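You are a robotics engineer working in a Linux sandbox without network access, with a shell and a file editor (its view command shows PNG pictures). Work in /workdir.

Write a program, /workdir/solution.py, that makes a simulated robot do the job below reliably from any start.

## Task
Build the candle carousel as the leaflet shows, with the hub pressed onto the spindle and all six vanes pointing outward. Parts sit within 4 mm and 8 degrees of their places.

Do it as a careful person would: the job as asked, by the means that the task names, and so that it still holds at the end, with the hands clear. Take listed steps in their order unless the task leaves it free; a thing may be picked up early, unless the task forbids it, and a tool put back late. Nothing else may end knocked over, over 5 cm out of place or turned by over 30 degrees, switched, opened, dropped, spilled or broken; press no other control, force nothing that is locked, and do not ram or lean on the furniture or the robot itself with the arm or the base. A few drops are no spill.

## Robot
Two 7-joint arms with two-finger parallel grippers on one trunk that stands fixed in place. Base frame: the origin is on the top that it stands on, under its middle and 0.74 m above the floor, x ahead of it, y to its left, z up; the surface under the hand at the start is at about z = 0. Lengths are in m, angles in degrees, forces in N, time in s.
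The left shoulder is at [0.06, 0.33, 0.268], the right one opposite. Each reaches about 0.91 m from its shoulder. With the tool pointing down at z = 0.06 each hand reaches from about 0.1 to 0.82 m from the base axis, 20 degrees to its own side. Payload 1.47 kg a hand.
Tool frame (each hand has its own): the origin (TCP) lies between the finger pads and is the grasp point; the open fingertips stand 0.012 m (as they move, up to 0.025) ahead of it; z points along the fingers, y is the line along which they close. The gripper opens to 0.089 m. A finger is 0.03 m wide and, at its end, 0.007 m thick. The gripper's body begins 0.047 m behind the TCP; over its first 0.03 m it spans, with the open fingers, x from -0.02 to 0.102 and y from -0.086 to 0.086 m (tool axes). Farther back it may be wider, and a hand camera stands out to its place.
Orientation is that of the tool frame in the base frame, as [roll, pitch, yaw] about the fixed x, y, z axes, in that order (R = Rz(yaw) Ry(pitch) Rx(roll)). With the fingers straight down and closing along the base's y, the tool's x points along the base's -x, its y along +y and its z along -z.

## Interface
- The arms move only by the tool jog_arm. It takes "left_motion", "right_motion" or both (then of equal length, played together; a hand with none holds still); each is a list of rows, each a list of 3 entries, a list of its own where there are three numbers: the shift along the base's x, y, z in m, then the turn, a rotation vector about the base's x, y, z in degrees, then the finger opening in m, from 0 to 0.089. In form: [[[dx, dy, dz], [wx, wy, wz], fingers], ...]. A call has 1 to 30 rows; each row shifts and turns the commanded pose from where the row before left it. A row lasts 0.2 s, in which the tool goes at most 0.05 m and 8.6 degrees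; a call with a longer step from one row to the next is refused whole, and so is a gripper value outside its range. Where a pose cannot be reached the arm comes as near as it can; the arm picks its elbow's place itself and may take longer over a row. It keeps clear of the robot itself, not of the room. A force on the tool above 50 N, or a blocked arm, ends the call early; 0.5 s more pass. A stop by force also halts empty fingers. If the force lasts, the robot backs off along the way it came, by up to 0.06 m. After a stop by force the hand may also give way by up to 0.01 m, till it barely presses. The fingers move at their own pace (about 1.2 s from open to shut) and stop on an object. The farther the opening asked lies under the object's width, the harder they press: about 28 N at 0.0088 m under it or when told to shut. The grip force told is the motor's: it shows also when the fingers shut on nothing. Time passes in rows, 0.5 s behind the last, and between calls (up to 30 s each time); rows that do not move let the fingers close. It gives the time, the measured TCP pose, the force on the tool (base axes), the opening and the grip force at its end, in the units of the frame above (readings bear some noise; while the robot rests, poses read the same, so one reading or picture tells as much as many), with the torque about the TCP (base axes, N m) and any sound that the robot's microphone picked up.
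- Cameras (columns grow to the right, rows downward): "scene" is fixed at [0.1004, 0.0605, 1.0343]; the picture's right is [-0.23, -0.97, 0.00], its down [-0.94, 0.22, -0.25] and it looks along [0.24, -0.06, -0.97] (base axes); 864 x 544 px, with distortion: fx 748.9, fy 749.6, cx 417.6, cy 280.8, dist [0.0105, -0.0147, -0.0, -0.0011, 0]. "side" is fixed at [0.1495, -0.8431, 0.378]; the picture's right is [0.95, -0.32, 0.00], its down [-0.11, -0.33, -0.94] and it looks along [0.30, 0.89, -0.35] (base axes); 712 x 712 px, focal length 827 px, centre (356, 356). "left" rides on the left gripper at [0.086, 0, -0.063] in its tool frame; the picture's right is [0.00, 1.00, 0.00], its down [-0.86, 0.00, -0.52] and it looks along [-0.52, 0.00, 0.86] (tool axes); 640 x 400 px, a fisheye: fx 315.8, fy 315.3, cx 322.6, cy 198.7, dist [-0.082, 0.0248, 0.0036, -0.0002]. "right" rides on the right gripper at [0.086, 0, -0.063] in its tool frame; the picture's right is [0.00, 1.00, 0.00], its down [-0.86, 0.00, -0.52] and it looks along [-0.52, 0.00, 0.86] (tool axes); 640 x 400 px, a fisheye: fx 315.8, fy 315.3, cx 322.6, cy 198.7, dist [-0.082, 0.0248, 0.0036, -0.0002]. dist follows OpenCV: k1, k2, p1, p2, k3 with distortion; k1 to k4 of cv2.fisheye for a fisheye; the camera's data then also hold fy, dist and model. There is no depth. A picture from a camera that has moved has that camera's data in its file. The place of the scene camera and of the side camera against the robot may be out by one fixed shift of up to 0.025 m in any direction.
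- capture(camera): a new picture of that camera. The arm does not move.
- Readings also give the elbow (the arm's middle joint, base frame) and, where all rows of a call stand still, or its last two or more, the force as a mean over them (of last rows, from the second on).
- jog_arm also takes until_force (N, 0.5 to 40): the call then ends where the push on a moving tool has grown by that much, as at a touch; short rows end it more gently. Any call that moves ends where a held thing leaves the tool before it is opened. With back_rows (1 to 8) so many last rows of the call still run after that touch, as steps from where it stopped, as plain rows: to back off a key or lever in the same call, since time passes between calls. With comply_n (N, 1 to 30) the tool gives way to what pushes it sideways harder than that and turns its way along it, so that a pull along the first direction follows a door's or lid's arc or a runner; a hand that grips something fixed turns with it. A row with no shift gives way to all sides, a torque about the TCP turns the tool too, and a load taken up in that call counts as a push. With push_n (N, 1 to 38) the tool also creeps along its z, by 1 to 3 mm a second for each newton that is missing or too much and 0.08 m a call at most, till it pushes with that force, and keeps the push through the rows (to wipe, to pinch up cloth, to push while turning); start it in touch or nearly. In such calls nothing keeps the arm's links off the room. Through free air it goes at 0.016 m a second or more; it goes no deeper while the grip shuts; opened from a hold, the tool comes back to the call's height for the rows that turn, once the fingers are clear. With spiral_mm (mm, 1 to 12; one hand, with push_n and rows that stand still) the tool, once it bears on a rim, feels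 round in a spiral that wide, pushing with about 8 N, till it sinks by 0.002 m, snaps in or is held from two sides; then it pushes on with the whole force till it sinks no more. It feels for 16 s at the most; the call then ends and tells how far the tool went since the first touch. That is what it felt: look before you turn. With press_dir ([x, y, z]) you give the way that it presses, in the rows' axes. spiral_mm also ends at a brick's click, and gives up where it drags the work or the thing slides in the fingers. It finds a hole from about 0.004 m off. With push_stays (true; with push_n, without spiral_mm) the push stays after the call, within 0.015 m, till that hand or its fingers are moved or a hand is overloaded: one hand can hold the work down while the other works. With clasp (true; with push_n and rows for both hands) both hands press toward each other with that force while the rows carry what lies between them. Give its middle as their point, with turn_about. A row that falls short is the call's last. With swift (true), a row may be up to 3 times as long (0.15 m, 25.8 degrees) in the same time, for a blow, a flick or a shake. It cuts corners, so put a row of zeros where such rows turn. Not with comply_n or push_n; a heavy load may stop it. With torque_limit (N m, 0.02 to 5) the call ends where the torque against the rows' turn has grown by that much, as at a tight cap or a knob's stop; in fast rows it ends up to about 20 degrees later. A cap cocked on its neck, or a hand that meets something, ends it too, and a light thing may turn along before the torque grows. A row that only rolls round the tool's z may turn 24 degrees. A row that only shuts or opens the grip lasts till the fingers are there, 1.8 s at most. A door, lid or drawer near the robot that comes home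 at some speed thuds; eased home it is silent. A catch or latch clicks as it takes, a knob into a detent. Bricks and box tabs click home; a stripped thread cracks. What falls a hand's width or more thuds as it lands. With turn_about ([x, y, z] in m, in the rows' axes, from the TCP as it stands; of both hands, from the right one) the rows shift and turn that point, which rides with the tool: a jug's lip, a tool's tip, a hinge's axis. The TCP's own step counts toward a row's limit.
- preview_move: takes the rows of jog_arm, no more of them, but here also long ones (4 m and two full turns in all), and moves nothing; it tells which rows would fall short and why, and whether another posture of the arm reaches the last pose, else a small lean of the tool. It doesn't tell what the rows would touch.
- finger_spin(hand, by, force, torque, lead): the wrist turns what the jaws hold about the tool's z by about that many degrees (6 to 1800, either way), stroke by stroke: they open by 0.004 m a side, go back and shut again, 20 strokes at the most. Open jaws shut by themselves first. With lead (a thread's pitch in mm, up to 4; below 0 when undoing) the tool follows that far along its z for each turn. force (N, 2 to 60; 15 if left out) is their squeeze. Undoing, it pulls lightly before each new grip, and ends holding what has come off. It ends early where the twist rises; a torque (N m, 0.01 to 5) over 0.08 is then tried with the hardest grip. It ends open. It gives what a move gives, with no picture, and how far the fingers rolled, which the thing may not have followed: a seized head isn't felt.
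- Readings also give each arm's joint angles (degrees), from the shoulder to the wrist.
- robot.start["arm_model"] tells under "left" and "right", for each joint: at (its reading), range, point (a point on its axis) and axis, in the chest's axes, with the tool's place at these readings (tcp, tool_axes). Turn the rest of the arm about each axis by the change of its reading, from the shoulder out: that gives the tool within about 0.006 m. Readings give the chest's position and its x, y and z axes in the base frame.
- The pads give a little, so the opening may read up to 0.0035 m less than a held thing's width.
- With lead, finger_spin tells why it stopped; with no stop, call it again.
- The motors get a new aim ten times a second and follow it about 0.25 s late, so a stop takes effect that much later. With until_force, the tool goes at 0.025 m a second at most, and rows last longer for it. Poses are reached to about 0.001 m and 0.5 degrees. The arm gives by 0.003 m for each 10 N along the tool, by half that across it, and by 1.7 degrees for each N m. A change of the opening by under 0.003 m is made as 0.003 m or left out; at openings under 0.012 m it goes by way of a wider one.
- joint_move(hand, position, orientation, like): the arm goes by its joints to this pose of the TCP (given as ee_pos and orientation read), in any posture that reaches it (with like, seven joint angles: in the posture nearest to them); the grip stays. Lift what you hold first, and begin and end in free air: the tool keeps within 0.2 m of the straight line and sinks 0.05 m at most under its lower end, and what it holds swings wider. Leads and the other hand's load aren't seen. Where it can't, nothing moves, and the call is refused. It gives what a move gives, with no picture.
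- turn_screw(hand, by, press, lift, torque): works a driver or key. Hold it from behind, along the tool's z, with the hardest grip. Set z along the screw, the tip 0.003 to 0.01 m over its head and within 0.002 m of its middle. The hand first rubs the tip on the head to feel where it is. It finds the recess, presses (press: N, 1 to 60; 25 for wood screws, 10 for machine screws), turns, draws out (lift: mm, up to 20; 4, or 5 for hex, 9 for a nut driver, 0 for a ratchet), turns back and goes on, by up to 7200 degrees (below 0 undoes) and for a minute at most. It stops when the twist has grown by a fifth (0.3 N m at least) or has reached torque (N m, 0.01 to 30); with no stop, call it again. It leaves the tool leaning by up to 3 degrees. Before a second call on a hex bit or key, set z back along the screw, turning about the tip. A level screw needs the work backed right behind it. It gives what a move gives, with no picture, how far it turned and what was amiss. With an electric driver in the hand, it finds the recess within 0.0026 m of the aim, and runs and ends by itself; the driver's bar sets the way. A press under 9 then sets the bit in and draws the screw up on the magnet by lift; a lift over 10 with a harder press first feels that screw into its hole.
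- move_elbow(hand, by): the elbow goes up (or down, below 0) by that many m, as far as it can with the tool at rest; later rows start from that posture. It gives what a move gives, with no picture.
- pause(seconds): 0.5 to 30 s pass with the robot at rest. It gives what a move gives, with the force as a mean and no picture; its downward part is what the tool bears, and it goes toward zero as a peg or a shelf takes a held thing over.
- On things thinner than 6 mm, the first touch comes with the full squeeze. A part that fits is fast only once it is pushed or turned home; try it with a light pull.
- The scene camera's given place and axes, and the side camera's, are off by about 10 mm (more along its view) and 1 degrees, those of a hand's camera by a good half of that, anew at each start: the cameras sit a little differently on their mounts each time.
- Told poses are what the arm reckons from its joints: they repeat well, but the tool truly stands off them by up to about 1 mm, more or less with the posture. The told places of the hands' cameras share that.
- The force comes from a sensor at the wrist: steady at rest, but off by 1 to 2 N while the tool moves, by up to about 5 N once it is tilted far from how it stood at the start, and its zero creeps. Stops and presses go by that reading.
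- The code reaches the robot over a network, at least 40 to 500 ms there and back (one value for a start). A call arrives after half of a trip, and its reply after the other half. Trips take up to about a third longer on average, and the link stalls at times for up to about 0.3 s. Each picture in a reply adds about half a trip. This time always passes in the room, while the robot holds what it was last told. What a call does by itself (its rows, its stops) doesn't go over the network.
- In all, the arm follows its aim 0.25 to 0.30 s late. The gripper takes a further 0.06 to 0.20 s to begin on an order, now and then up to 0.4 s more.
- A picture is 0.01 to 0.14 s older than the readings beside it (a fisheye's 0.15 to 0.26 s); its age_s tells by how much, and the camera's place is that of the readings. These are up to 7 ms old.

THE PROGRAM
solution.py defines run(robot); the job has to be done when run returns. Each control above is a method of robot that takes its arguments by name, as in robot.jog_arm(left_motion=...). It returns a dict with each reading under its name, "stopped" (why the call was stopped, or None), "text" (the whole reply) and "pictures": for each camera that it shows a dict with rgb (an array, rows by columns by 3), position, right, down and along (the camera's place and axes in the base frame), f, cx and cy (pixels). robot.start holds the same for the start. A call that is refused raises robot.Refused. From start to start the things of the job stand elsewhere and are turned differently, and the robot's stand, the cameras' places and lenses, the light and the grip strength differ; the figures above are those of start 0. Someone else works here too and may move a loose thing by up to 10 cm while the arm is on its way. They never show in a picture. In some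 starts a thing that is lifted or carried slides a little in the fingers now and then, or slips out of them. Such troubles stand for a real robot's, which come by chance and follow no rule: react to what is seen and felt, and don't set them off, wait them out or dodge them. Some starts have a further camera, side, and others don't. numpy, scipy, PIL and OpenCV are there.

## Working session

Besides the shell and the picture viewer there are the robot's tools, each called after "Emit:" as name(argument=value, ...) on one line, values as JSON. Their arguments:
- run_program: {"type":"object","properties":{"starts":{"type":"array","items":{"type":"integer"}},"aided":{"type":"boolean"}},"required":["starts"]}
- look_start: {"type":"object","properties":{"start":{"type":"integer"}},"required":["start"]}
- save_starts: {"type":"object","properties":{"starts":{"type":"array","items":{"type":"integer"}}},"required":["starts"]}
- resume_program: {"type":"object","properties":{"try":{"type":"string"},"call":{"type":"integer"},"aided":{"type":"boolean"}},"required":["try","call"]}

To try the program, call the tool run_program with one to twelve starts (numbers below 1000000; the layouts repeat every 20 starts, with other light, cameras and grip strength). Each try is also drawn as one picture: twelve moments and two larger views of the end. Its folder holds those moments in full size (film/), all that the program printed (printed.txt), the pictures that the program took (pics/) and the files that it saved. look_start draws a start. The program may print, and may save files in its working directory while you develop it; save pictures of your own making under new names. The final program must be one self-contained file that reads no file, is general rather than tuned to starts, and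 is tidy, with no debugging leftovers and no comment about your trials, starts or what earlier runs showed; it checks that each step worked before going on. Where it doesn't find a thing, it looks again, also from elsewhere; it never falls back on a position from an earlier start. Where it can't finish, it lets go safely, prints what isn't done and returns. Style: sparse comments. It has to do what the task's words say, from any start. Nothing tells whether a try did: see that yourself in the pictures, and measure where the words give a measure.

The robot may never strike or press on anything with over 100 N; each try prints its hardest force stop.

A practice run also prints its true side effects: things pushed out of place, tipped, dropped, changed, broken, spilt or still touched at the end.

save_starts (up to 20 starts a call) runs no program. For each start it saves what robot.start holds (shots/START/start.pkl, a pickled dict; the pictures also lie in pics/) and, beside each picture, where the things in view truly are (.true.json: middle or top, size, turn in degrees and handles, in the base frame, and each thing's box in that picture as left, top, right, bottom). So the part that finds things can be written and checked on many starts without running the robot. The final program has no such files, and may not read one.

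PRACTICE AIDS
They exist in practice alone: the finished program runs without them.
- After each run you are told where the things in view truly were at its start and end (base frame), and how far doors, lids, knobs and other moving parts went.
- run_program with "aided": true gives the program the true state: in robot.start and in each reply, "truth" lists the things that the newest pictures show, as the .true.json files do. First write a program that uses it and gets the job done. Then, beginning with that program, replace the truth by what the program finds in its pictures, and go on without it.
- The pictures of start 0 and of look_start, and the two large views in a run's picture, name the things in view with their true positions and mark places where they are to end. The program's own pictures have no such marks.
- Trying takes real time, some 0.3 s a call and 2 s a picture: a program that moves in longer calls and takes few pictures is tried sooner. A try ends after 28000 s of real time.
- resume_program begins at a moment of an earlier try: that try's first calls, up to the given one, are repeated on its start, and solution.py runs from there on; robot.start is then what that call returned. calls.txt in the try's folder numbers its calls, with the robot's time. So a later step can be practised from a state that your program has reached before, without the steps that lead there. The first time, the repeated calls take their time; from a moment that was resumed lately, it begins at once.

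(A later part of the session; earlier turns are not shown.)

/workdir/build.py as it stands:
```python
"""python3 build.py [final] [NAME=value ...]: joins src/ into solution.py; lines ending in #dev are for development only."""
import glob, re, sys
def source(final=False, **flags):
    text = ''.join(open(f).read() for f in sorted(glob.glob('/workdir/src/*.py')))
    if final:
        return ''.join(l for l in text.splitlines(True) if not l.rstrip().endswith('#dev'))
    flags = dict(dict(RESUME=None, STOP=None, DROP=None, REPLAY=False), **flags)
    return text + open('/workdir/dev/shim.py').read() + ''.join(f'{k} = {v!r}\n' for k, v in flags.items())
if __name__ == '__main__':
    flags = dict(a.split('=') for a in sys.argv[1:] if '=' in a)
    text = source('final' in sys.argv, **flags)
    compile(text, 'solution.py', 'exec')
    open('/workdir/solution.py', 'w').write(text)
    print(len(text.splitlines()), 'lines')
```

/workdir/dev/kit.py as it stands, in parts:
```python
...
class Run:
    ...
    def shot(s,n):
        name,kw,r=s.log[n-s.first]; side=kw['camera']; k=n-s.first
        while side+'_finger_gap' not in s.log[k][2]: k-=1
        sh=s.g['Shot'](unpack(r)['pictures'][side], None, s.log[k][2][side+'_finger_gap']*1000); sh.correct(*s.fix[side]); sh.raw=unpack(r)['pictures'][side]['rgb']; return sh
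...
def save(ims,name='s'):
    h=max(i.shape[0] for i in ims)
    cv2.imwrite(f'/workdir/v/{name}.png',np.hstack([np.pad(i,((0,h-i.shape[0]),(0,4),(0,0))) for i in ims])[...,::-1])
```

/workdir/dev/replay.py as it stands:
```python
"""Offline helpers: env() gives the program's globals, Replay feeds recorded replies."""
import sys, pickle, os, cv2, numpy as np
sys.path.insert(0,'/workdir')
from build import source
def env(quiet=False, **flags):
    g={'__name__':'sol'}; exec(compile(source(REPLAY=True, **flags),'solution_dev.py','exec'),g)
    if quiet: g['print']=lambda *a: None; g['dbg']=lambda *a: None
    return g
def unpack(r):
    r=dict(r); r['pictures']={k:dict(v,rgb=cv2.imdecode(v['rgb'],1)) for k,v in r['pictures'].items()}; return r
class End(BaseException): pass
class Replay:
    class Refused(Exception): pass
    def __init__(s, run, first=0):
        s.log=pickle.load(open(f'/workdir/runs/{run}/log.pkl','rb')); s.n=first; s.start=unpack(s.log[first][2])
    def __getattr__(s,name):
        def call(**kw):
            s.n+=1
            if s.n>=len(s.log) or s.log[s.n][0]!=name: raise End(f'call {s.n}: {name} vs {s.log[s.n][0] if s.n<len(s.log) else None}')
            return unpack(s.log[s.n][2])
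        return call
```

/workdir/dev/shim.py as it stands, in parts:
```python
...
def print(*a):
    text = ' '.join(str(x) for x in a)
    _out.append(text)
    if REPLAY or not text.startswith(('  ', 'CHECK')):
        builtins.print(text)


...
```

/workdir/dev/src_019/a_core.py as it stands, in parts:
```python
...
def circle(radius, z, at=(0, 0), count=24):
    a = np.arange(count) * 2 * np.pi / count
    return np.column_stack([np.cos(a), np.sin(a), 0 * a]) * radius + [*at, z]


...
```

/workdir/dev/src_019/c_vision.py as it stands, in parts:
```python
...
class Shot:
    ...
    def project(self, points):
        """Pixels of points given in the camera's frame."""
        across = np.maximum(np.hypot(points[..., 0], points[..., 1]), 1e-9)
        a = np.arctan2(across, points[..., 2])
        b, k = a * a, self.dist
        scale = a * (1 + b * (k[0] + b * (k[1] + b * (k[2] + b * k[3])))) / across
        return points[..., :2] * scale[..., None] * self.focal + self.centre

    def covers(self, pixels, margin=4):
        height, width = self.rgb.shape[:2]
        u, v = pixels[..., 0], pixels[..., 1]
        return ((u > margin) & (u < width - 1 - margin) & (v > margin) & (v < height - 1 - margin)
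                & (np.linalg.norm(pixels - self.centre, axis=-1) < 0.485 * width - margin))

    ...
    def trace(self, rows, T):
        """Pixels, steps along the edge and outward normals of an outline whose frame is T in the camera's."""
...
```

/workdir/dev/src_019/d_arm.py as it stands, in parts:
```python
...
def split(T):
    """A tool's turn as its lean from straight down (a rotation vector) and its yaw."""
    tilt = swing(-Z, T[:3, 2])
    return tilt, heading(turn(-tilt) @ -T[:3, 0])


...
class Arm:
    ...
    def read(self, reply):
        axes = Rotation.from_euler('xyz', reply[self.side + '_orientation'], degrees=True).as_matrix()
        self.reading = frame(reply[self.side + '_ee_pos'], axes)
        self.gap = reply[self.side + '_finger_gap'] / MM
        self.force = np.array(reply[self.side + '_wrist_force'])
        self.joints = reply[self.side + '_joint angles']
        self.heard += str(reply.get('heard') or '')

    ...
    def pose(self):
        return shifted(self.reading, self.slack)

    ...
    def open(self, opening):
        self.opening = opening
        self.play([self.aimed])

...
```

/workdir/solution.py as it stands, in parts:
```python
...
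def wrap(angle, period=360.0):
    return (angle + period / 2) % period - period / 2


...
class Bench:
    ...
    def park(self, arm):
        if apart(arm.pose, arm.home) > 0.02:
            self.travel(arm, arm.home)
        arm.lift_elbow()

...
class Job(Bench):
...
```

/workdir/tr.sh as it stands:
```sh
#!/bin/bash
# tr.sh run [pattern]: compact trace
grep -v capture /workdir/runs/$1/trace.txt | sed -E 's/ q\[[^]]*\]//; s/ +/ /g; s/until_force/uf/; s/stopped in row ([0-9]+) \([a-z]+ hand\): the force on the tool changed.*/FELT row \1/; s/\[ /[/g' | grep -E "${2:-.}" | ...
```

```bash
cd /workdir; W=230 ./tr.sh 019_start146 'plan hub|Setback|preview|found hub' | head -24; echo; W=250 ./tr.sh 019_start142 | grep -n -B14 -A6 'Setback' | cut -c1-250 | tail -60
```

```text
 found hub 1.78 0.93 [131.31 58.37 0.19] yaw 29.0 lean [-0.03 0.05] TRUE[0.3 -0.6 -0.3] yaw -91.0 tilt 0
 plan hub right cost 0.58 [131.33 58.38 24.19] yaw 29.0 lean [-0.03 0.05] [317.33 -17.16 227.16] yaw 20.6 lean [-0.07 0.07]
Setback: the hub is not where it was
 found hub 1.86 1.00 [121.21 -33.18 -0.15] yaw 23.8 lean [-0.04 0.01] TRUE[0.2 -1.2 -0.7] yaw -96.0 tilt 0
 plan hub left cost 6.75 [121.22 -33.16 23.85] yaw -16.2 lean [-0.04 0.01] [317.04 -17.14 226.99] yaw 40.6 lean [-0.08 -0.01]
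 plan hub right cost 6.90 [121.22 -33.16 23.85] yaw -16.2 lean [-0.04 0.01] [317.04 -17.14 226.99] yaw -19.4 lean [-0.08 -0.01]
 plan hub left cost 7.50 [121.22 -33.16 23.85] yaw -16.2 lean [-0.04 0.01] [317.04 -17.14 226.99] yaw -19.4 lean [-0.08 -0.01]
 plan hub right cost 7.54 [121.22 -33.16 23.85] yaw -16.2 lean [-0.04 0.01] [317.04 -17.14 226.99] yaw 40.6 lean [-0.08 -0.01]
 plan hub left cost 8.14 [121.22 -33.16 23.85] yaw -16.2 lean [-0.04 0.01] [317.04 -17.14 226.99] yaw -79.4 lean [-0.08 -0.01]
Setback: no hand could bring the hub to its place as it lay
 plan hub left cost 8.17 [120.96 -33.19 23.85] yaw -16.5 lean [-0.04 -0.03] [316.98 -17.16 227.1 ] yaw -79.4 lean [-0.03 -0. ]
Setback: no hand could bring the hub to its place as it lay
 plan hub right cost 8.01 [121.31 -33.37 24.07] yaw -16.1 lean [-0.05 -0.02] [317.15 -16.79 227.21] yaw -79.4 lean [-0.11 0.01]
Setback: no hand could bring the hub to its place as it lay
 plan hub left cost 8.14 [121.03 -33.17 23.78] yaw -16.3 lean [-0.04 -0.03] [317.15 -16.82 227.11] yaw -79.4 lean [-0.1 0.01]
Setback: no hand could bring the hub to its place as it lay
 plan hub right cost 7.98 [121.3 -33.31 24. ] yaw -16.7 lean [-0.05 -0.03] [317.21 -16.82 226.93] yaw -79.4 lean [-0.08 0.02]
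 plan hub left cost 8.12 [121.3 -33.31 24. ] yaw -16.7 lean [-0.05 -0.03] [317.21 -16.82 226.93] yaw -79.4 lean [-0.08 0.02]
Setback: no hand could bring the hub to its place as it lay
 plan hub left cost 8.01 [121.17 -33.1 24.05] yaw -16.4 lean [-0.02 0.01] [317.11 -16.99 227.32] yaw -79.4 lean [-0.09 -0.02]
Setback: no hand could bring the hub to its place as it lay
 plan hub left cost 8.18 [121.07 -33.13 23.85] yaw -15.9 lean [-0.01 0.02] [317.35 -17.07 227.15] yaw -79.4 lean [-0.06 0.09]
Setback: no hand could bring the hub to its place as it lay

408- seated spindle: score 0.69 n 142 x [0.08 -0.34 1.39 -0.96 0.61 0. ] [377.62 -10.4 7.52] yaw -51.2 lean [-0.93 0.71] [-0.24 -0.31 1.39 -0.96 0.61 -0. ] TRUE[2. 1.4 1.5] yaw -141.0 tilt 0
409- seated bridge: score 0.67 n 87 x [-0.01 1.06 -0.55 -0.06 -0.99 0.06] [378.11 -9.11 165.58] yaw -96.2 lean [-0.03 -0.89] [-0.01 1.06 -0.55 -0.06 -0.99 0.06] TRUE[0. 0.9 -0.4] yaw -96.0 tilt 0
410- seated taper: score 0.60 n 83 x [-0.03 -0.82 5.83 -0.3 -1.44 0. ] [326.55 53.05 28.08] yaw -51.0 lean [-0.27 -1.35] [-0.03 -0.82 5.83 -0.3 -1.44 0.01] TRUE[-0.4 -0.8 6.1] yaw -141.0 tilt 0
411- seated taper: score 0.84 n 88 x [0.18 -0.3 1.92 -0.94 -0.63 0. ] [314.1 -61.7 24.13] yaw -66.2 lean [-0.91 -0.54] [0.18 -0.3 1.92 -0.94 -0.63 0. ] TRUE[0.7 -0.1 2.1] yaw -156.0 tilt 0
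412- seated taper: score 0.63 n 72 x [0.51 0.27 0.89 -0.6 -0.08 0. ] [429.71 -73.79 22.91] yaw 53.7 lean [-0.57 0.01] [0.51 0.27 0.89 -0.6 -0.08 0. ] TRUE[0.7 -0.4 0.9] yaw -36.0 tilt 0
413- seated taper: score 0.75 n 89 x [0.72 -0.74 -0.26 -0.11 -0.04 0. ] [442.57 40.48 21.79] yaw 68.9 lean [-0.08 0.05] [0.72 -0.74 -0.26 -0.11 -0.04 0. ] TRUE[1.6 -0.5 -0.2] yaw -20.0 tilt 0
414- wheel 2 [-0.92 0.28 -0. ] [0.19 0.18 0.16 0.15 0.16 0.19 0.19 0.15 0.14 0.17 0.16 0.2 0.41 0.66 0.99 1.29 1.4 1. 0.46 0.19 0.16 0.16 0.2 0.24 0.22 0.23 0.24 0.24 0.22 0.21]
415- seated hub: score 0.27 n 94 x [-0.29 0.1 -0.68 0.56 0.38 -2.92] [376.98 -9.81 202.45] yaw 15.5 lean [0.61 0.46] [-1.21 0.38 -0.68 0.57 0.36 -0. ] TRUE[0.1 -0. -0. ] yaw -104.0 tilt 0
416- seated vane: score 0.84 n 245 x [0.85 -0.57 -0.55 -2.01 1.83 -2.09] [396.19 -4.5 226.56] yaw 16.3 lean [-1.94 1.96] [0.85 -0.57 -0.55 -2.01 1.83 -2.09] TRUE[1.3 -0.6 0. ] yaw 16.0 tilt 3
417- seated vane: score 0.88 n 254 x [0.87 0.02 -0.63 -2.83 -0.89 -2.22] [382.01 8.71 226.5 ] yaw 76.1 lean [-2.82 -0.74] [0.87 0.02 -0.63 -2.83 -0.89 -2.22] TRUE[1. 0.3 -0.1] yaw 76.0 tilt 3
418- seated vane: score 0.90 n 259 x [0.4 0.79 -0.66 -1.61 -2.37 -2.16] [363.51 3.49 226.5 ] yaw 136.2 lean [-1.62 -2.25] [0.4 0.79 -0.66 -1.61 -2.37 -2.16] TRUE[0.3 0.3 -0.3] yaw 136.0 tilt 3
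419- seated vane: score 0.79 n 230 x [-0.61 1.22 -0.76 2.51 -1.97 -1.48] [358.66 -14.7 226.4 ] yaw -163.1 lean [2.52 -1.91] [-0.61 1.22 -0.76 2.51 -1.97 -1.48] TRUE[-0.3 -1. -0.3] yaw -164.0 tilt 3
420- seated vane: score 0.88 n 250 x [-0.27 -0.32 -0.69 2.84 0.89 -2.05] [373.21 -28.86 226.44] yaw -103.7 lean [2.89 0.93] [-0.27 -0.32 -0.69 2.84 0.89 -2.05] TRUE[0.3 -0.5 -0.2] yaw -104.0 tilt 3
421- seated vane: score 0.82 n 235 x [0.39 -1.04 -0.4 0.92 2.72 -1.89] [391.9 -23.59 226.71] yaw -43.5 lean [1. 2.8] [0.39 -1.04 -0.4 0.92 2.72 -1.89] TRUE[1.2 -1.2 -0.1] yaw -44.0 tilt 3
422:Setback: a taper is not on its seat
423- #425 t633 jog l 4r p[440.3 53.2 360.7] o[-179.7 19.9 45.1] F[0.8 0.4 0. ] gap 88.7/0 e0.56 
424- #427 t635 jog l 7r p[305. 30.9 331.9] o[179.8 -6.8 79.9] F[0.1 0.7 0.1] gap 88.7/0 e0.56 
425- #430 t638 jog l 10r p[348.4 212.6 326.5] o[179.9 0. 10.1] F[0.2 0.3 0.1] gap 88.7/0 e0.54 
426- #433 t641 jog l 13r p[344. 213.3 323.4] o[179.8 3. -79.8] F[0.1 0.5 0. ] gap 88.7/0 e0.53 
427- #436 t644 jog l 10r p[291.2 209.3 326.5] o[180. -0.1 -145.4] F[0.3 0.5 -0.2] gap 88.7/0 e0.48 
428- #439 t647 jog l 13r p[388.9 481. 360.5] o[179.9 0.2 -50.2] F[0.3 0.4 0.1] gap 88.7/0 e0.51 
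--
452- seated vane: score 0.87 n 250 x [-0.75 0.45 0.4 -2.93 -1.46 3.29] [382.36 8.98 226.57] yaw 76.3 lean [-2.89 -0.69] [-0.75 0.45 0.4 -2.93 -1.46 3.29] TRUE[1.2 0.6 -0.2] yaw 76.0 tilt 3
453- seated vane: score 0.87 n 248 x [-1.05 -0.42 0.1 -1.63 -3.11 3.42] [363.55 3.82 226.54] yaw 136.5 lean [-1.55 -2.31] [-1.05 -0.42 0.1 -1.63 -3.11 3.42] TRUE[0.2 0.5 -0.3] yaw 136.0 tilt 3
454- seated vane: score 0.77 n 223 x [-0.51 -0.9 -0.29 0.44 -3.07 3.43] [358.57 -14.84 226.22] yaw -163.5 lean [0.52 -2.2 ] [-0.51 -0.9 -0.29 0.44 -3.07 3.43] TRUE[-0.5 -0.9 -0.2] yaw -164.0 tilt 3
455- seated vane: score 0.86 n 244 x [1.42 -1.06 0.23 2.87 -0.05 3.34] [373.46 -28.88 226.54] yaw -103.6 lean [2.86 0.89] [1.42 -1.06 0.23 2.87 -0.05 3.34] TRUE[0.7 -0.6 -0.1] yaw -104.0 tilt 3
456- seated vane: score 0.84 n 239 x [1.16 0.07 0.64 0.69 2.18 3.71] [391.71 -23.45 226.67] yaw -43.3 lean [0.6 3.06] [1.16 0.07 0.64 0.69 2.18 3.71] TRUE[1.2 -0.9 -0. ] yaw -44.0 tilt 3
457- trace taper: score 0.55 n 132 x [0.82 -0.03 -2.37 0.87 -1.38 3.28] [317.58 49.4 21.29] yaw 39.7 lean [-3.83 8.52] TRUE[-2.5 -1.9 -1.2] yaw -141.0 tilt 0
458- #468 t699 jog l 11r p[321.9 55.3 199.6] o[-179.9 3.1 90. ] F[0.5 0.4 0.1] gap 88.7/0 e0.56 
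459- #471 t703 jog l 19r p[325.3 51.7 198.9] o[-179.9 3.1 0. ] F[0.3 0.6 0. ] gap 88.7/0 e0.56 
460- #474 t708 jog l 21r p[321.1 48.7 199.4] o[-180. 3. -105.1] F[0.2 0.5 -0.2] gap 88.7/0 e0.56 
461- tracked taper: score 0.69 n 40 x [0.49 0.79 1.49 -0.04 -0.39 -0.06] [325.69 64.95 22.97] yaw 38.1 lean [8.96 0.65] TRUE[0.1 4.7 0.5] yaw -141.0 tilt 0
462-CHECKPOINT 476
463- plan taper right cost 3.75 [324.79 77.23 88.35] yaw 94.2 lean [-35.92 -2.62] [312.73 71.32 84.43] yaw 128.9 lean [-35.07 -28.14]
464- #478 t714 jog l 16r p[390.1 480.7 360.2] o[179.9 0.1 -50.3] F[0.3 0.4 -0.3] gap 88.7/0 e0.56 
465- #482 t719 jog r 21r p[324.4 89.9 217.9] o[179.6 35.6 150.3] F[2.1 1.2 6.8] gap 45.6/0 e0.54 stops so far: 1, the hardest at 61 N stopped in row 21 (right hand): the force on the tool passed its limit at 61 N (the readings are from after the stop
466:Setback: stopped in row 21 (right hand): the force on the tool passed its limit at 61 N (the readings are from after the stop); the commanded pose is now the measured one
467- #483 t722 jog r 9r p[324. 88.9 359.3] o[179. 35.7 149.6] F[0.5 1.1 0.6] gap 31.9/0 e0.55 stops so far: 1, the hardest at 61 N
468- #485 t728 jog r 30r p[305.4 -31. 331.9] o[-179.7 -7.1 -80.5] F[0.6 0.4 0.3] gap 88.7/0 e0.55 stops so far: 1, the hardest at 61 N
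469- #486 t729 jog r 1r p[305.4 -31. 331.8] o[-179.8 -7.1 -80.3] F[0.5 0.6 0. ] gap 88.7/0 e0.55 stops so far: 1, the hardest at 61 N
470- #489 t732 jog r 10r p[349.5 -212.1 326.2] o[180. 0.4 -9.9] F[0.4 0.3 0.2] gap 88.7/0 e0.54 stops so far: 1, the hardest at 61 N
471- #492 t736 jog r 13r p[345.2 -212.4 322.5] o[179.8 2.9 80. ] F[0.4 0. 0.2] gap 88.7/0 e0.54 stops so far: 1, the hardest at 61 N
472- #495 t738 jog r 10r p[291.9 -208.4 326.2] o[180. 0.1 144.9] F[0.6 0. 0.1] gap 88.7/0 e0.51 stops so far: 1, the hardest at 61 N
```

```bash
cd /workdir; W=200 ./tr.sh 019_start144 | grep -B8 'Setback' | cut -c1-220; ls runs/019_start142/fits | grep -E '^42[0-9]' | head -20; ls runs/019_start146/film | head -20; cat ov.py | head -20
```

```text
 wheel 4 [0.49 0.77 0. ] [0.16 0.15 0.17 0.17 0.14 0.12 0.12 0.16 0.18 0.2 0.22 0.23 0.36 0.53 0.73 0.8 0.93 0.95 0.5 0.27 0.2 0.2 0.23 0.24 0.23 0.2 0.19 0.18 0.17 0.16]
 seated hub: score 0.19 n 64 x [-0.19 -0.64 -0.83 -0.27 -0.67 0.43] [380.3 -21.44 202.15] yaw -41.3 lean [-0.23 -0.62] [0.3 0.13 -0.83 -0.27 -0.67 0. ] TRUE[0.1 -0.4 -0.4] yaw -106.0 tilt 0
 seated vane: score 0.61 n 179 x [-1.91 -2.15 -0.21 1.56 1.68 -2.56] [392.79 -35.61 226.75] yaw -44.3 lean [1.64 1.7 ] [-1.91 -2.15 -0.21 1.56 1.68 -2.56] TRUE[0.7 -0.7 0.3] yaw -46.0 tilt 3
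 seated vane: score 0.55 n 159 x [-0.3 -1.26 0.07 -2.28 3.28 -5.12] [398.26 -16.12 227.04] yaw 13.1 lean [-2.09 3.43] [-0.3 -1.26 0.07 -2.28 3.28 -5.12] TRUE[-0. -0.7 -0.6] yaw 14.0 tilt 3
 seated vane: score 0.61 n 169 x [0.19 -0.09 -0.73 -2.49 2.59 -4.37] [384.57 -2.31 226.26] yaw 74.0 lean [-2.35 2.73] [0.19 -0.09 -0.73 -2.49 2.59 -4.37] TRUE[-0.7 -0.1 -0.8] yaw 74.0 tilt 3
 seated vane: score 0.62 n 177 x [1.08 2.36 -0.69 -1.35 -2. -2.42] [367.42 -5.82 226.31] yaw 135.8 lean [-1.36 -1.92] [1.08 2.36 -0.69 -1.35 -2. -2.42] TRUE[-0.6 0.2 0.8] yaw 134.0 tilt 3
 seated vane: score 0.40 n 116 x [-0.24 2.69 -1.74 0.99 -2.37 0.29] [362.24 -24.08 225.26] yaw -161.4 lean [1.04 -2.32] [-0.24 2.69 -1.74 0.99 -2.37 0.29] TRUE[1.7 -2.7 -1.4] yaw -166.0 tilt 3
 seated vane: score 0.60 n 171 x [0.24 0.51 -1.73 2.93 0.6 -3.5 ] [376.9 -38.91 225.24] yaw -105.3 lean [2.99 0.56] [0.24 0.51 -1.73 2.93 0.6 -3.5 ] TRUE[1.8 -0.3 -1.6] yaw -106.0 tilt 3
Setback: a vane is not on its seat
424_base.jpg
424_seated_bridge.jpg
424_seated_hub.jpg
424_seated_pillar.jpg
424_seated_spindle.jpg
424_seated_taper.jpg
424_seated_vane.jpg
00_0s.png
01_43s.png
02_103s.png
03_148s.png
04_205s.png
05_291s.png
06_361s.png
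07_503s.png
08_695s.png
09_864s.png
10_1012s.png
11_1103s.png
import sys,glob,cv2,numpy as np
from PIL import Image
run=sys.argv[1]; H=int(sys.argv[2]); fs=[f for p in sys.argv[3:] for f in sorted(glob.glob(f'/workdir/runs/{run}/fits/{p}*.jpg' if run!='.' else f'/workdir/dev/fits/{p}*.jpg'))]
rows=[[]]; w=0
for f in fs:
    im=cv2.imread(f); k=H/im.shape[0]; k=min(k,1500/im.shape[1]); im=cv2.resize(im,None,fx=k,fy=k,interpolation=cv2.INTER_AREA); im=np.pad(im,((0,max(0,H-im.shape[0])),(0,3),(0,0)))[:H]
    cv2.putText(im,f.split('/')[-1][:-4],(3,14),0,0.5,(255,255,255),1)
    if w+im.shape[1]>1510 and rows[-1]: rows.append([]); w=0
    rows[-1].append(im); w+=im.shape[1]
rows=[np.hstack(r) for r in rows]; W=max(r.shape[1] for r in rows)
cv2.imwrite('/workdir/v/s.png',np.vstack([np.pad(r,((0,3),(0,W-r.shape[1]),(0,0))) for r in rows]))
```

View /workdir/runs/019_start146/film.png

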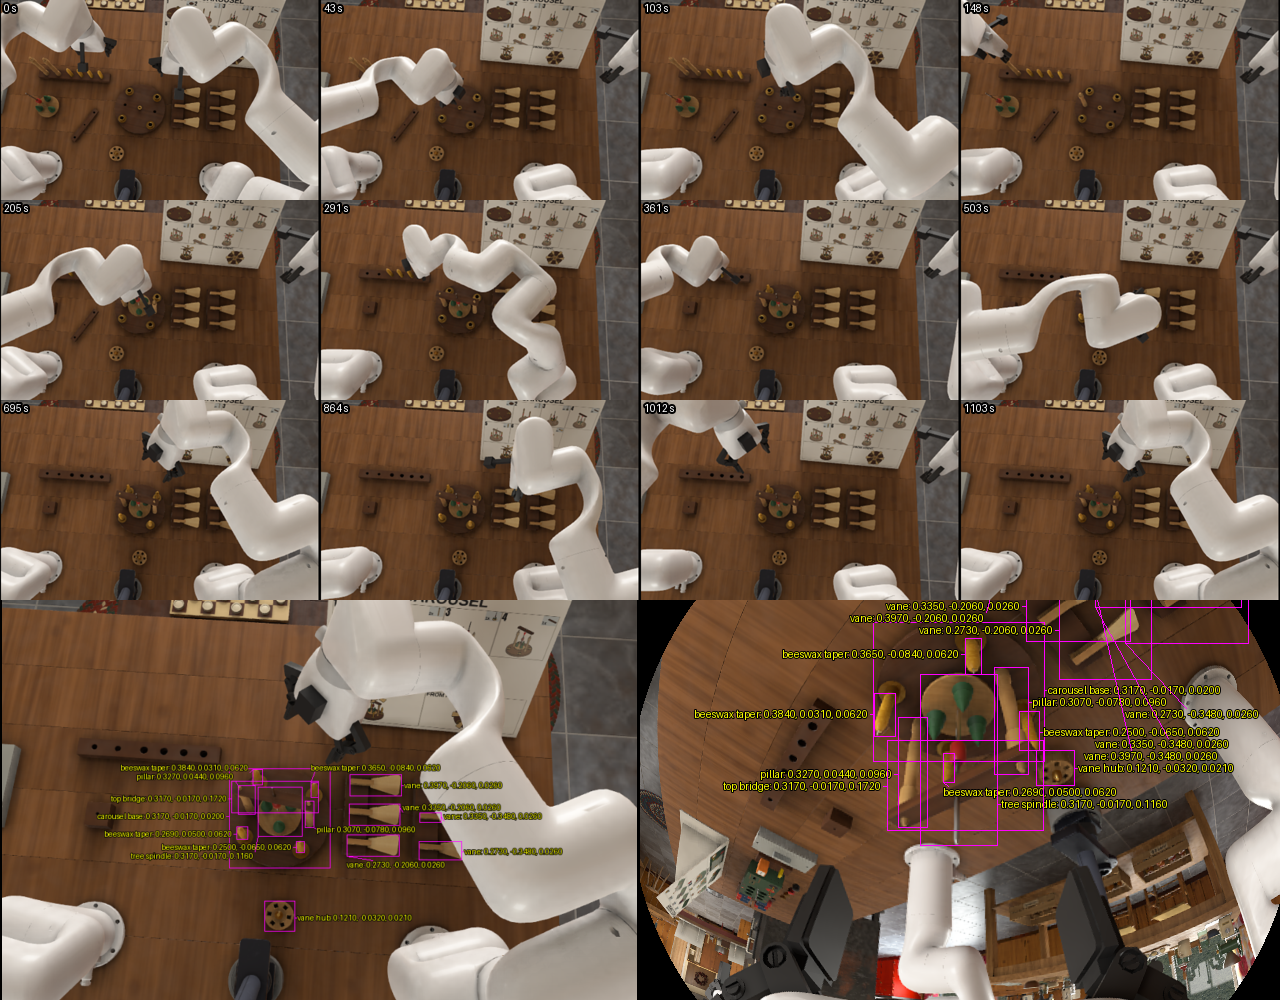

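```bash
cd /workdir; python3 ov.py 019_start142 330 424_seated_taper 424_base; cat dev/kit.py; cat dev/plan.py | head -40
```

```text
import sys, pickle, os, glob, cv2, numpy as np
sys.path.insert(0,'/workdir'); sys.path.insert(0,'/workdir/dev')
from replay import *
np.set_printoptions(precision=2, suppress=True, linewidth=200)
class Run:
    def __init__(s, g, run, first=0):
        s.g=g; s.run=run; s.first=first; s.log=pickle.load(open(f'/workdir/runs/{run}/log.pkl','rb'))
        st=sorted(glob.glob(f'/workdir/runs/{run}/state_*.pkl'))
        s.fix=dict(zip(('left','right'),[(a.get('told_mount',g['MOUNT']),a['fix']) for a in pickle.load(open(st[0],'rb'))[1]]))
    def reply(s,n): return s.log[n-s.first][2]
    def shot(s,n):
        name,kw,r=s.log[n-s.first]; side=kw['camera']; k=n-s.first
        while side+'_finger_gap' not in s.log[k][2]: k-=1
        sh=s.g['Shot'](unpack(r)['pictures'][side], None, s.log[k][2][side+'_finger_gap']*1000); sh.correct(*s.fix[side]); sh.raw=unpack(r)['pictures'][side]['rgb']; return sh
    def truth(s,n,name=None):
        return [t for t in s.reply(n).get('truth') or [] if name in (None,t['name'])]
def crop(shot, pts, k=6, pad=25):
    at=shot.project(pts); lo=np.clip(at.min(0)-pad,0,None).astype(int); hi=np.minimum(at.max(0)+pad,[640,400]).astype(int)
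    im=cv2.resize(shot.raw[lo[1]:hi[1],lo[0]:hi[0]],None,fx=k,fy=k,interpolation=cv2.INTER_CUBIC).copy()
    return im, lambda p: (shot.project(p)-lo+0.5)*k-0.5
def save(ims,name='s'):
    h=max(i.shape[0] for i in ims)
    cv2.imwrite(f'/workdir/v/{name}.png',np.hstack([np.pad(i,((0,h-i.shape[0]),(0,4),(0,0))) for i in ims])[...,::-1])
"""Dry run of the plan on true layouts: costs, clearances and strains."""
from kit import *
import json
g=env(True); globals().update({k:v for k,v in g.items() if k not in('print','__name__')})
def layout(n):
    class R: start=pickle.load(open(f'/workdir/shots/{n}/start.pkl','rb'))
    job=Job(R); ts=json.load(open(glob.glob(f'/workdir/shots/{n}/pics/*scene.true.json')[0]))
    ts=ts if isinstance(ts,list) else ts['things']
    t=lambda name:[x for x in ts if x['name']==name][0]
    for K in (Base,Bridge,Hub):
        x=t(NAMES[K.name]); job.lost(K)[0].lay(frame([*x['centre'][:2],0])@spin(x['yaw']))
    for K,ps in ((Pillar,[(.44,.335),(.44,.385)]),(Taper,[(.44,y) for y in (.154,.196,.238,.28)]),(Spindle,[(.295,.35)]),(Vane,[(x,y) for x in (.273,.335,.397) for y in (-.1605,-.3025)])):
        for p in ps: job.lost(K)[0].lay(frame([*p,0])@spin(-90)@K.rests[0])
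    for a in job.arms: a.reading=a.aim=a.home; a.reaches=lambda keys: True
    job.use=lambda arm: None
    return job
if __name__=='__main__':
  for n in map(int,sys.argv[1:]):
    job=layout(n); out=[]
    while job.due():
        nf=len(job.failures); thing,seat,arm,h,turned=job.plan(job.due()); ob=job.obstacles(thing); ob2=job.obstacles(thing,seat.support) if seat.kind is Vane else ob; bx=hand_boxes(seat.kind.opening)
        A=thing.pose@h; B=seat.pose@turned@h
        c=[min(clearance(raised(T,z),bx,o) for z in np.arange(0,.25,.01))/MM for T,o in ((A,ob),(B,ob2))]
        out.append(f"{seat.kind.name[0]}{arm.side[0].upper()}{np.linalg.norm(split(A)[0]):.0f}:{c[0]:.0f}/{c[1]:.0f}"+(f"!{max(arm.strain(A),arm.strain(B)):.1f}" if max(arm.strain(A),arm.strain(B))>0.7 else '')+'X'*(len(job.failures)-nf))
        thing.lay(seat.pose@turned,seat)
        for a in job.arms: a.reading=a.aim=raised(B,.055) if a is arm else a.home
    print(n,' '.join(out))
```

View /workdir/runs/019_start146/film/11_1103s.png

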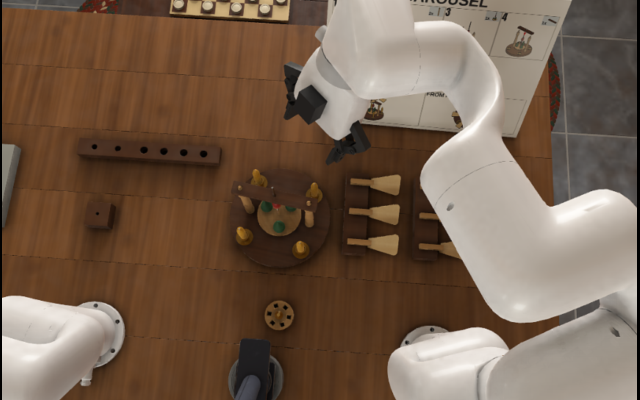

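```bash
cd /workdir/dev; cat > t23.py <<'E'
from kit import *
g=env(True); R=Run(g,'019_start146'); A=g['apply']
c=[]
for n,(name,kw,r) in enumerate(R.log):
    if name=='capture' and kw['camera']!='scene' and n<400:
        s=R.shot(n); P=A(s.view,np.array([[0,0,z] for z in np.arange(0,.7,.05)])); k=s.covers(s.project(P),10).sum()
        c.append((k+6*abs(g['unit'](s.pose[:2,3])[1]),n))
ims=[]
for _,n in sorted(c)[::-1][:40:14]:
    s=R.shot(n); im=cv2.resize(np.clip(s.raw*1.5,0,255).astype(np.uint8),None,fx=1.2,fy=1.2)
    for z in np.arange(0,.7,.05):
        for x in (-.05,0,.05,.1):
            p=s.project(A(s.view,np.array([x,0,z])))*1.2
            cv2.circle(im,(int(p[0]),int(p[1])),2,(255,0,0) if x else (0,255,0),-1)
        cv2.putText(im,f'{z*100:.0f}',(int(p[0])+4,int(p[1])),0,.35,(255,255,0),1)
    print(n,s.pose[:3,3]); ims.append(im)
save(ims[:2])
E
python3 t23.py
```

```text
242 [0.45 0.12 0.34]
379 [0.32 0.11 0.4 ]
268 [ 0.44 -0.23  0.4 ]
```

View /workdir/v/s.png

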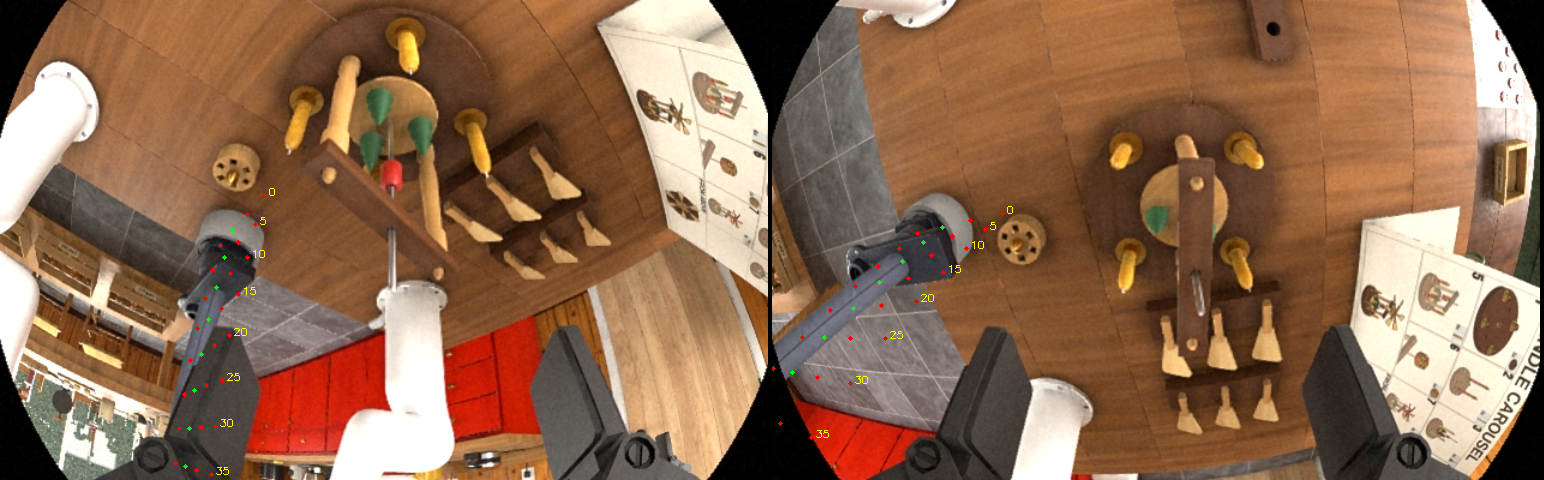

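```bash
cd /workdir/dev; cat > t24.py <<'E'
from kit import *
g=env(True); R=Run(g,sys.argv[1]); from scipy.spatial.transform import Rotation as Ro
for n in map(int,sys.argv[2:]):
    name,kw,r=R.log[n]; side=list(kw)[0][:-7]; k=n
    while side+'_ee_pos' not in R.log[k][2]: k-=1
    rr=R.log[k][2]; p=np.array(rr[side+'_ee_pos']); Q=Ro.from_euler('xyz',rr[side+'_orientation'],degrees=True).as_matrix()
    print(n,r['text'][:150],rr[side+'_joint angles'],rr[side+'_elbow'])
    out=[]
    for i,(d,w,_) in enumerate(kw[side+'_motion']):
        p=p+d; Q=g['turn'](w)@Q; t,y=g['split'](g['frame'](p,Q)); wr=p-Q[:,2]*.247
        out.append(f"{i+1}:{p[0]*1e3:.0f},{p[1]*1e3:.0f},{p[2]*1e3:.0f} y{y:.0f} w{wr[0]*1e3:.0f},{wr[1]*1e3:.0f}")
    print(' | '.join(out))
E
python3 t24.py 019_start141 417 418; cd ..; W=170 ./tr.sh 019_start141 'plan vane' | tail -22 | cut -c1-150 | uniq | head -8;  grep -c preview runs/019_start1*/trace.txt;  grep -h preview runs/01[79]_start1[34][^16]/trace.txt | cut -c1-170 | head
```

```text
417 right hand would fall short: row 9 (row 9: the arm would meet the robot's body; short by 0.025 m and 3.0 degrees; another posture of the arm reaches t [-168.1, 25.9, 152.1, 117.0, -11.6, 86.0, -62.8] [-0.019, -0.3721, 0.552]
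1:378,-464,328 y-126 w376,-475 | 2:365,-447,298 y-121 w362,-469 | 3:352,-430,267 y-117 w349,-462 | 4:339,-412,237 y-112 w335,-456 | 5:326,-395,206 y-108 w322,-449 | 6:312,-378,176 y-103 w308,-443 | 7:299,-361,145 y-99 w295,-436 | 8:286,-344,115 y-95 w281,-429 | 9:273,-327,84 y-90 w268,-422 | 10:273,-327,84 y-90 w268,-422 | 11:273,-327,54 y-90 w268,-422 | 12:273,-327,54 y-90 w268,-422
418 right hand would fall short: row 18 (row 18: the arm would meet the robot's body; short by 0.026 m and 0.0 degrees; another posture of the arm reaches [-168.1, 25.9, 152.1, 117.0, -11.6, 86.0, -62.8] [-0.019, -0.3721, 0.552]
1:391,-481,359 y-123 w389,-497 | 2:391,-481,359 y-117 w388,-513 | 3:391,-481,359 y-110 w387,-529 | 4:391,-481,359 y-103 w386,-545 | 5:391,-481,359 y-97 w386,-561 | 6:391,-481,359 y-90 w385,-576 | 7:391,-481,359 y-90 w385,-576 | 8:378,-464,328 y-90 w372,-559 | 9:365,-447,298 y-90 w359,-542 | 10:352,-430,267 y-90 w346,-524 | 11:339,-412,237 y-90 w333,-507 | 12:326,-395,206 y-90 w320,-490 | 13:312,-378,176 y-90 w307,-473 | 14:299,-361,145 y-90 w294,-456 | 15:286,-344,115 y-90 w281,-439 | 16:273,-327,84 y-90 w268,-422 | 17:273,-327,84 y-90 w268,-422 | 18:273,-327,54 y-90 w268,-422 | 19:273,-327,54 y-90 w268,-422
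 plan vane right cost 0.95 [335. -184.98 54.7 ] yaw 90.1 lean [22.57 -1.05] [286.29 -32.94 255.03] yaw 18.6 lean [6.12 -18.93]
 plan vane left cost 1.73 [272.86 -181.65 53.75] yaw 90.1 lean [12.74 -1.42] [334.89 19.7 253.27] yaw -101.5 lean [-10.18 2.2 ]
 plan vane right cost 0.44 [397.09 -182.03 54.12] yaw 90.0 lean [12.96 -0.75] [356.4 -46.93 253.52] yaw 138.5 lean [6.2 7.86]
 plan vane right cost 1.42 [334.8 -320.85 52.17] yaw 89.7 lean [2.15 -1.15] [319.08 -56.01 252.21] yaw 78.2 lean [-0.08 0.01]
 plan vane right cost 2.84 [396.94 -321.55 51.9 ] yaw 89.6 lean [2.45 -1.51] [299.61 5.77 251.68] yaw -41.8 lean [-0.23 0.27]
 plan vane right cost 4.39 [272.67 -326.68 54.73] yaw 90.2 lean [22.4 -1.1] [367.45 -7.12 255.18] yaw -161.6 lean [-6.57 18.93]
 plan vane right cost 5.74 [272.67 -326.68 54.73] yaw 90.2 lean [22.4 -1.1] [367.45 -7.12 255.18] yaw -161.6 lean [-6.57 18.93]
 plan vane right cost 6.94 [272.67 -326.68 54.73] yaw 90.2 lean [22.4 -1.1] [367.45 -7.12 255.18] yaw -161.6 lean [-6.57 18.93]
runs/019_start139/trace.txt:0
runs/019_start140/trace.txt:0
runs/019_start141/trace.txt:40
runs/019_start142/trace.txt:0
runs/019_start143/trace.txt:0
runs/019_start144/trace.txt:1
runs/019_start145/trace.txt:0
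runs/019_start146/trace.txt:0
  #245 preview right hand would fall short: row 23, 24, 25 (row 23: the arm would meet the other arm; short by 0.014 m and 0.0 degrees; another posture of the arm reaches
  #246 preview right hand would fall short: row 16, 17, 18 (row 16: the arm would meet the other arm; short by 0.049 m and 0.0 degrees; another posture of the arm reaches
  #247 preview right hand would fall short: row 16, 17 (row 16: the arm would meet the other arm; short by 0.049 m and 0.0 degrees; another posture of the arm reaches the
  #248 preview right hand would fall short: row 15, 16, 17 (row 15: the arm would meet the other arm; short by 0.012 m and 0.0 degrees; another posture of the arm reaches
  #249 preview right hand would fall short: row 23, 24, 25, 26 (row 23: the arm would meet the other arm; short by 0.022 m and 0.0 degrees; another posture of the arm rea
  #250 preview right hand would fall short: row 16, 17, 18 (row 16: the arm would meet the other arm; short by 0.06 m and 0.0 degrees; another posture of the arm reaches 
  #251 preview right hand would fall short: row 16, 17, 18 (row 16: the arm would meet the other arm; short by 0.06 m and 0.0 degrees; another posture of the arm reaches 
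  #252 preview right hand would fall short: row 15, 16, 17 (row 15: the arm would meet the other arm; short by 0.02 m and 0.0 degrees; another posture of the arm reaches 
  #122 preview right hand would fall short: row 14, 15, 16, 17 (row 14: the arm would meet the other arm; short by 0.088 m and 0.0 degrees; another posture of the arm rea
  #123 preview right hand would fall short: row 14, 15 (row 14: the arm would meet the other arm; short by 0.124 m and 0.0 degrees; another posture of the arm reaches the
```

```bash
cd /workdir; python3 - <<'E'
import re,glob
for f in sorted(glob.glob('runs/01[4-9]_start*/trace.txt')):
    out=[]
    for s in 'lr':
        q=[(int(m[1]),[int(x) for x in m[2].split()]) for m in re.finditer(r'#(\d+) t\d+ \w+ '+s+r' .*? q\[([^\]]*)\]',open(f).read())]
        big=[n for n,j in q if abs(j[2])>100]
        if big: out.append(f'{s} {len(big)}/{len(q)} first {big[0]} last {big[-1]} end {q[-1][1][:3]}')
    if out: print(f[5:17],out)
E
grep -E ' (jog|mov) r ' runs/019_start141/trace.txt | sed -E 's/ +/ /g; s/F\[.*gap [^ ]*//; s/\{.*\}//' | awk '{n=substr($1,2)+0} n>340 && n<418' | cut -c1-130 | awk 'NR%2==0' | tail -24
```

```text
015_start112 ['r 59/78 first 133 last 427 end [-93, 18, 149]']
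015_start114 ['l 6/164 first 220 last 226 end [-20, -22, -3]']
015_start120 ['r 51/81 first 148 last 364 end [-174, 25, 156]']
016_start128 ['r 49/69 first 134 last 414 end [-160, 28, 147]']
016_start130 ['l 34/140 first 404 last 533 end [-161, 27, 148]']
017_start131 ['l 58/163 first 302 last 572 end [-157, 29, 144]']
017_start132 ['l 24/124 first 318 last 444 end [-170, 25, 154]', 'r 5/119 first 258 last 264 end [3, -24, -21]']
017_start134 ['l 5/130 first 384 last 390 end [0, -24, -19]']
018_start3/t ['r 1/41 first 218 last 218 end [-42, -23, 14]']
019_start141 ['r 161/200 first 271 last 793 end [-172, 25, 155]']
019_start142 ['r 7/131 first 399 last 406 end [12, -26, -28]']
019_start143 ['l 25/122 first 320 last 446 end [-167, 26, 151]']
 #351 t559 jog r 11r p[ 396.8 -183. 108.8] o[179.3 -13. 34.3]  q[-130 17 150 159 -15 24 -1] e0.56 
 #354 t564 jog r 8r  p[ 397.9 -182.4 54.8] o[179.9 -12.2 89.8]  q[-92 2 112 153 23 26 -90] e0.56 
 #357 t567 jog r 4r p[ 397.8 -182.2 85. ] o[179.9 -12.2 89.8]  q[-102 12 120 153 2 30 -74] e0.56 
 #361 t573 jog r 2r p[357.1 -46.5 273.7] o[179.5 -9.5 138.1]  q[-93 17 137 123 -2 70 -92] e0.56 
 #363 t578 jog r 15r  p[358.1 -46.7 254.3] o[179.6 -9.8 138. ]  q[-94 16 137 125 -1 67 -94] e0.56 stopped in row 15 (right hand): 
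 #365 t581 jog r 5r p[357. -46.8 309.5] o[179.6 -9.9 138. ]  q[-92 18 137 117 -2 76 -91] e0.56 
 #370 t587 mov r 0r  p[ 389.6 -480.9 360.4] o[-179.8 0.3 50.2]  q[-162 27 148 116 -14 87 -61] e0.55 right hand out of reach, appro
 #376 t593 jog r 9r p[ 336. -321.9 94.2] o[-179.8 -2.9 89.9]  q[-134 37 128 164 -35 47 -64] e0.52 
 #379 t597 jog r 1r p[ 335.5 -322. 53.9] o[-179.8 -2.8 89.8]  q[-130 27 120 166 -37 35 -64] e0.54 
 #382 t603 jog r 15r p[319. -56. 293.7] o[180. 0. 78.4]  q[-100 23 152 126 -11 75 -22] e0.56 
 #385 t606 jog r 2r p[320.4 -57.1 269.4] o[-179.6 -0.2 78.4]  q[-99 23 150 129 -11 71 -22] e0.56 
 #387 t611 jog r 1r p[320.9 -56.5 253.5] o[-179.7 0.1 78.3]  q[-98 22 149 131 -12 69 -22] e0.56 
 #392 t617 jog r 12r p[ 389.2 -480.5 359.8] o[-179.9 0. 49.8]  q[-123 48 130 114 -36 100 -38] e0.49 
 #397 t622 jog r 9r p[ 394.7 -321.4 107.5] o[178.3 -2.5 33.4]  q[-144 20 144 156 -19 39 -18] e0.56 
 #400 t627 jog r 9r  p[ 397.9 -321.7 53.2] o[-179.9 -2.4 89.9]  q[-121 8 119 156 -10 29 -83] e0.56 
 #403 t631 jog r 5r p[ 397.8 -321.8 83.2] o[-179.9 -2.5 89.9]  q[-128 16 126 154 -18 37 -77] e0.56 
 #407 t638 jog r 2r p[299.6 2.2 272.5] o[180. 0.2 -41.6]  q[-95 15 152 123 -7 70 102] e0.56 
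 #409 t643 jog r 15r  p[300.3 4.6 252.7] o[-179.7 0.2 -41.6]  q[-94 14 151 126 -7 66 102] e0.56 
 #411 t646 jog r 5r p[299.9 3. 302.5] o[-179.7 0.2 -41.6]  q[-92 16 150 119 -8 75 103] e0.56 
 #416 t654 mov r 0r  p[ 390.8 -480.7 359. ] o[179.8 -0.3 50. ]  q[-168 26 152 117 -12 86 -63] e0.55 right hand out of reach, appro
```

```bash
cd /workdir; cat > /tmp/exp4.py <<'E'

def run(robot):
    job = Job(robot)
    for arm in job.arms:
        job.park(arm)
    for arm in job.arms:
        for k in range(2):
            q = arm.joints
            like = [wrap(q[0] + 180), -q[1], wrap(q[2] + 180), *q[3:]]
            e = Rotation.from_matrix(arm.home[:3, :3]).as_euler('xyz', degrees=True).tolist()
            try:
                r = robot.joint_move(hand=arm.side, position=arm.home[:3, 3].tolist(), orientation=e, like=[float(a) for a in like])
                arm.read(r); print(q, '->', arm.joints, r['time'], r[arm.side + '_ee_pos'], [l for l in r['text'].split('\n') if not l.startswith(('left_', 'right_', 'chest', 'time'))])
            except robot.Refused as e:
                print(q, 'refused', e)
    print([j['range'] for j in robot.start['arm_model']['left']['joints']] if 'joints' in robot.start['arm_model']['left'] else robot.start['arm_model']['left'])
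E
python3 build.py final; cat /tmp/exp4.py >> solution.py
```

```text
1685 lines
```

Emit:
run_program(starts=[0], aided=true)

```text
start 0: the program ran to its end; ended at 30 s after 8 calls; force stops 0; side effects: none; picture: runs/020_start0/film.png
truly, at the start (base frame, m): carousel base middle [0.386, -0.025, 0.02], turned -96.0 degrees; pillar middle [0.44, 0.385, 0.094], turned -90.0 degrees; pillar middle [0.44, 0.335, 0.094], turned -90.0 degrees; beeswax taper middle [0.44, 0.28, 0.044], turned -90.0 degrees; beeswax taper middle [0.44, 0.238, 0.044], turned -90.0 degrees; beeswax taper middle [0.44, 0.196, 0.044], turned -90.0 degrees; beeswax taper middle [0.44, 0.154, 0.044], turned -90.0 degrees; tree spindle middle [0.295, 0.35, 0.114], turned -90.0 degrees; top bridge middle [0.236, 0.236, 0.006], turned -31.0 degrees; vane middle [0.273, -0.206, 0.026], turned -90.0 degrees; vane middle [0.335, -0.206, 0.026], turned -90.0 degrees; vane middle [0.397, -0.206, 0.026], turned -90.0 degrees; vane middle [0.273, -0.348, 0.026], turned -90.0 degrees; vane middle [0.335, -0.348, 0.026], turned -90.0 degrees; vane middle [0.397, -0.348, 0.026], turned -90.0 degrees; vane hub middle [0.177, 0.053, 0.021], turned -120.0 degrees
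truly, at the end (base frame, m): carousel base middle [0.386, -0.025, 0.02], turned -96.0 degrees; pillar middle [0.44, 0.385, 0.094], turned -90.0 degrees; pillar middle [0.44, 0.335, 0.094], turned -90.0 degrees; beeswax taper middle [0.44, 0.28, 0.044], turned -90.0 degrees; beeswax taper middle [0.44, 0.238, 0.044], turned -90.0 degrees; beeswax taper middle [0.44, 0.196, 0.044], turned -90.0 degrees; beeswax taper middle [0.44, 0.154, 0.044], turned -90.0 degrees; tree spindle middle [0.295, 0.35, 0.114], turned -90.0 degrees; top bridge middle [0.236, 0.236, 0.006], turned -31.0 degrees; vane middle [0.273, -0.206, 0.026], turned -90.0 degrees; vane middle [0.335, -0.206, 0.026], turned -90.0 degrees; vane middle [0.397, -0.206, 0.026], turned -90.0 degrees; vane middle [0.273, -0.348, 0.026], turned -90.0 degrees; vane middle [0.335, -0.348, 0.026], turned -90.0 degrees; vane middle [0.397, -0.348, 0.026], turned -90.0 degrees; vane hub middle [0.177, 0.053, 0.021], turned -120.0 degrees
[2.3, -24.3, -20.7, 117.3, -8.4, 85.4, -65.8] -> [-166.3, 26.1, 151.1, 116.7, -12.4, 86.7, -61.8] 14.9 [0.3902, 0.4795, 0.3598] []
[-166.3, 26.1, 151.1, 116.7, -12.4, 86.7, -61.8] -> [12.5, -25.9, -28.2, 116.8, -11.9, 86.5, -62.5] 19.8 [0.3897, 0.4799, 0.3594] []
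[19.2, -27.6, -32.9, 116.4, -14.6, 87.5, -60.0] -> [-152.6, 30.4, 142.0, 116.2, -18.3, 88.7, -56.1] 24.6 [0.3899, -0.48, 0.3605] []
[-152.6, 30.4, 142.0, 116.2, -18.3, 88.7, -56.1] -> [27.8, -30.4, -38.4, 116.2, -18.4, 88.8, -56.0] 29.6 [0.3898, -0.4804, 0.3599] []
{'at': [39.69, -12.31, -13.47, 121.32, -2.84, 70.85, -152.51], 'range': [[-175.0, 175.0], [-116.0, 118.0], [-175.0, 175.0], [-3.0, 181.0], [-175.0, 175.0], [-95.0, 178.0], [-175.0, 175.0]], 'point': [[0.06, 0.33, 0.0], [0.06, 0.33, 0.0], [0.0119, 0.3699, 0.2863], [0.0581, 0.3475, 0.2972], [0.3694, 0.19, 0.257], [0.3694, 0.19, 0.257], [0.4365, 0.1548, 0.1598]], 'axis': [[0.0, 0.0, -1.0], [0.6386, 0.7696, 0.0], [0.1641, -0.1362, -0.977], [0.4458, 0.8938, -0.0497], [-0.8371, 0.4359, 0.3306], [0.461, 0.8874, -0.0029], [0.0038, 0.0013, 1.0]], 'slides': [False, False, False, False, False, False, False], 'tcp': [0.4359, 0.1546, 0.01], 'tool_axes': [[-1.0, -0.0007, 0.0038], [-0.0007, 1.0, -0.0013], [-0.0038, -0.0013, -1.0]]}
```

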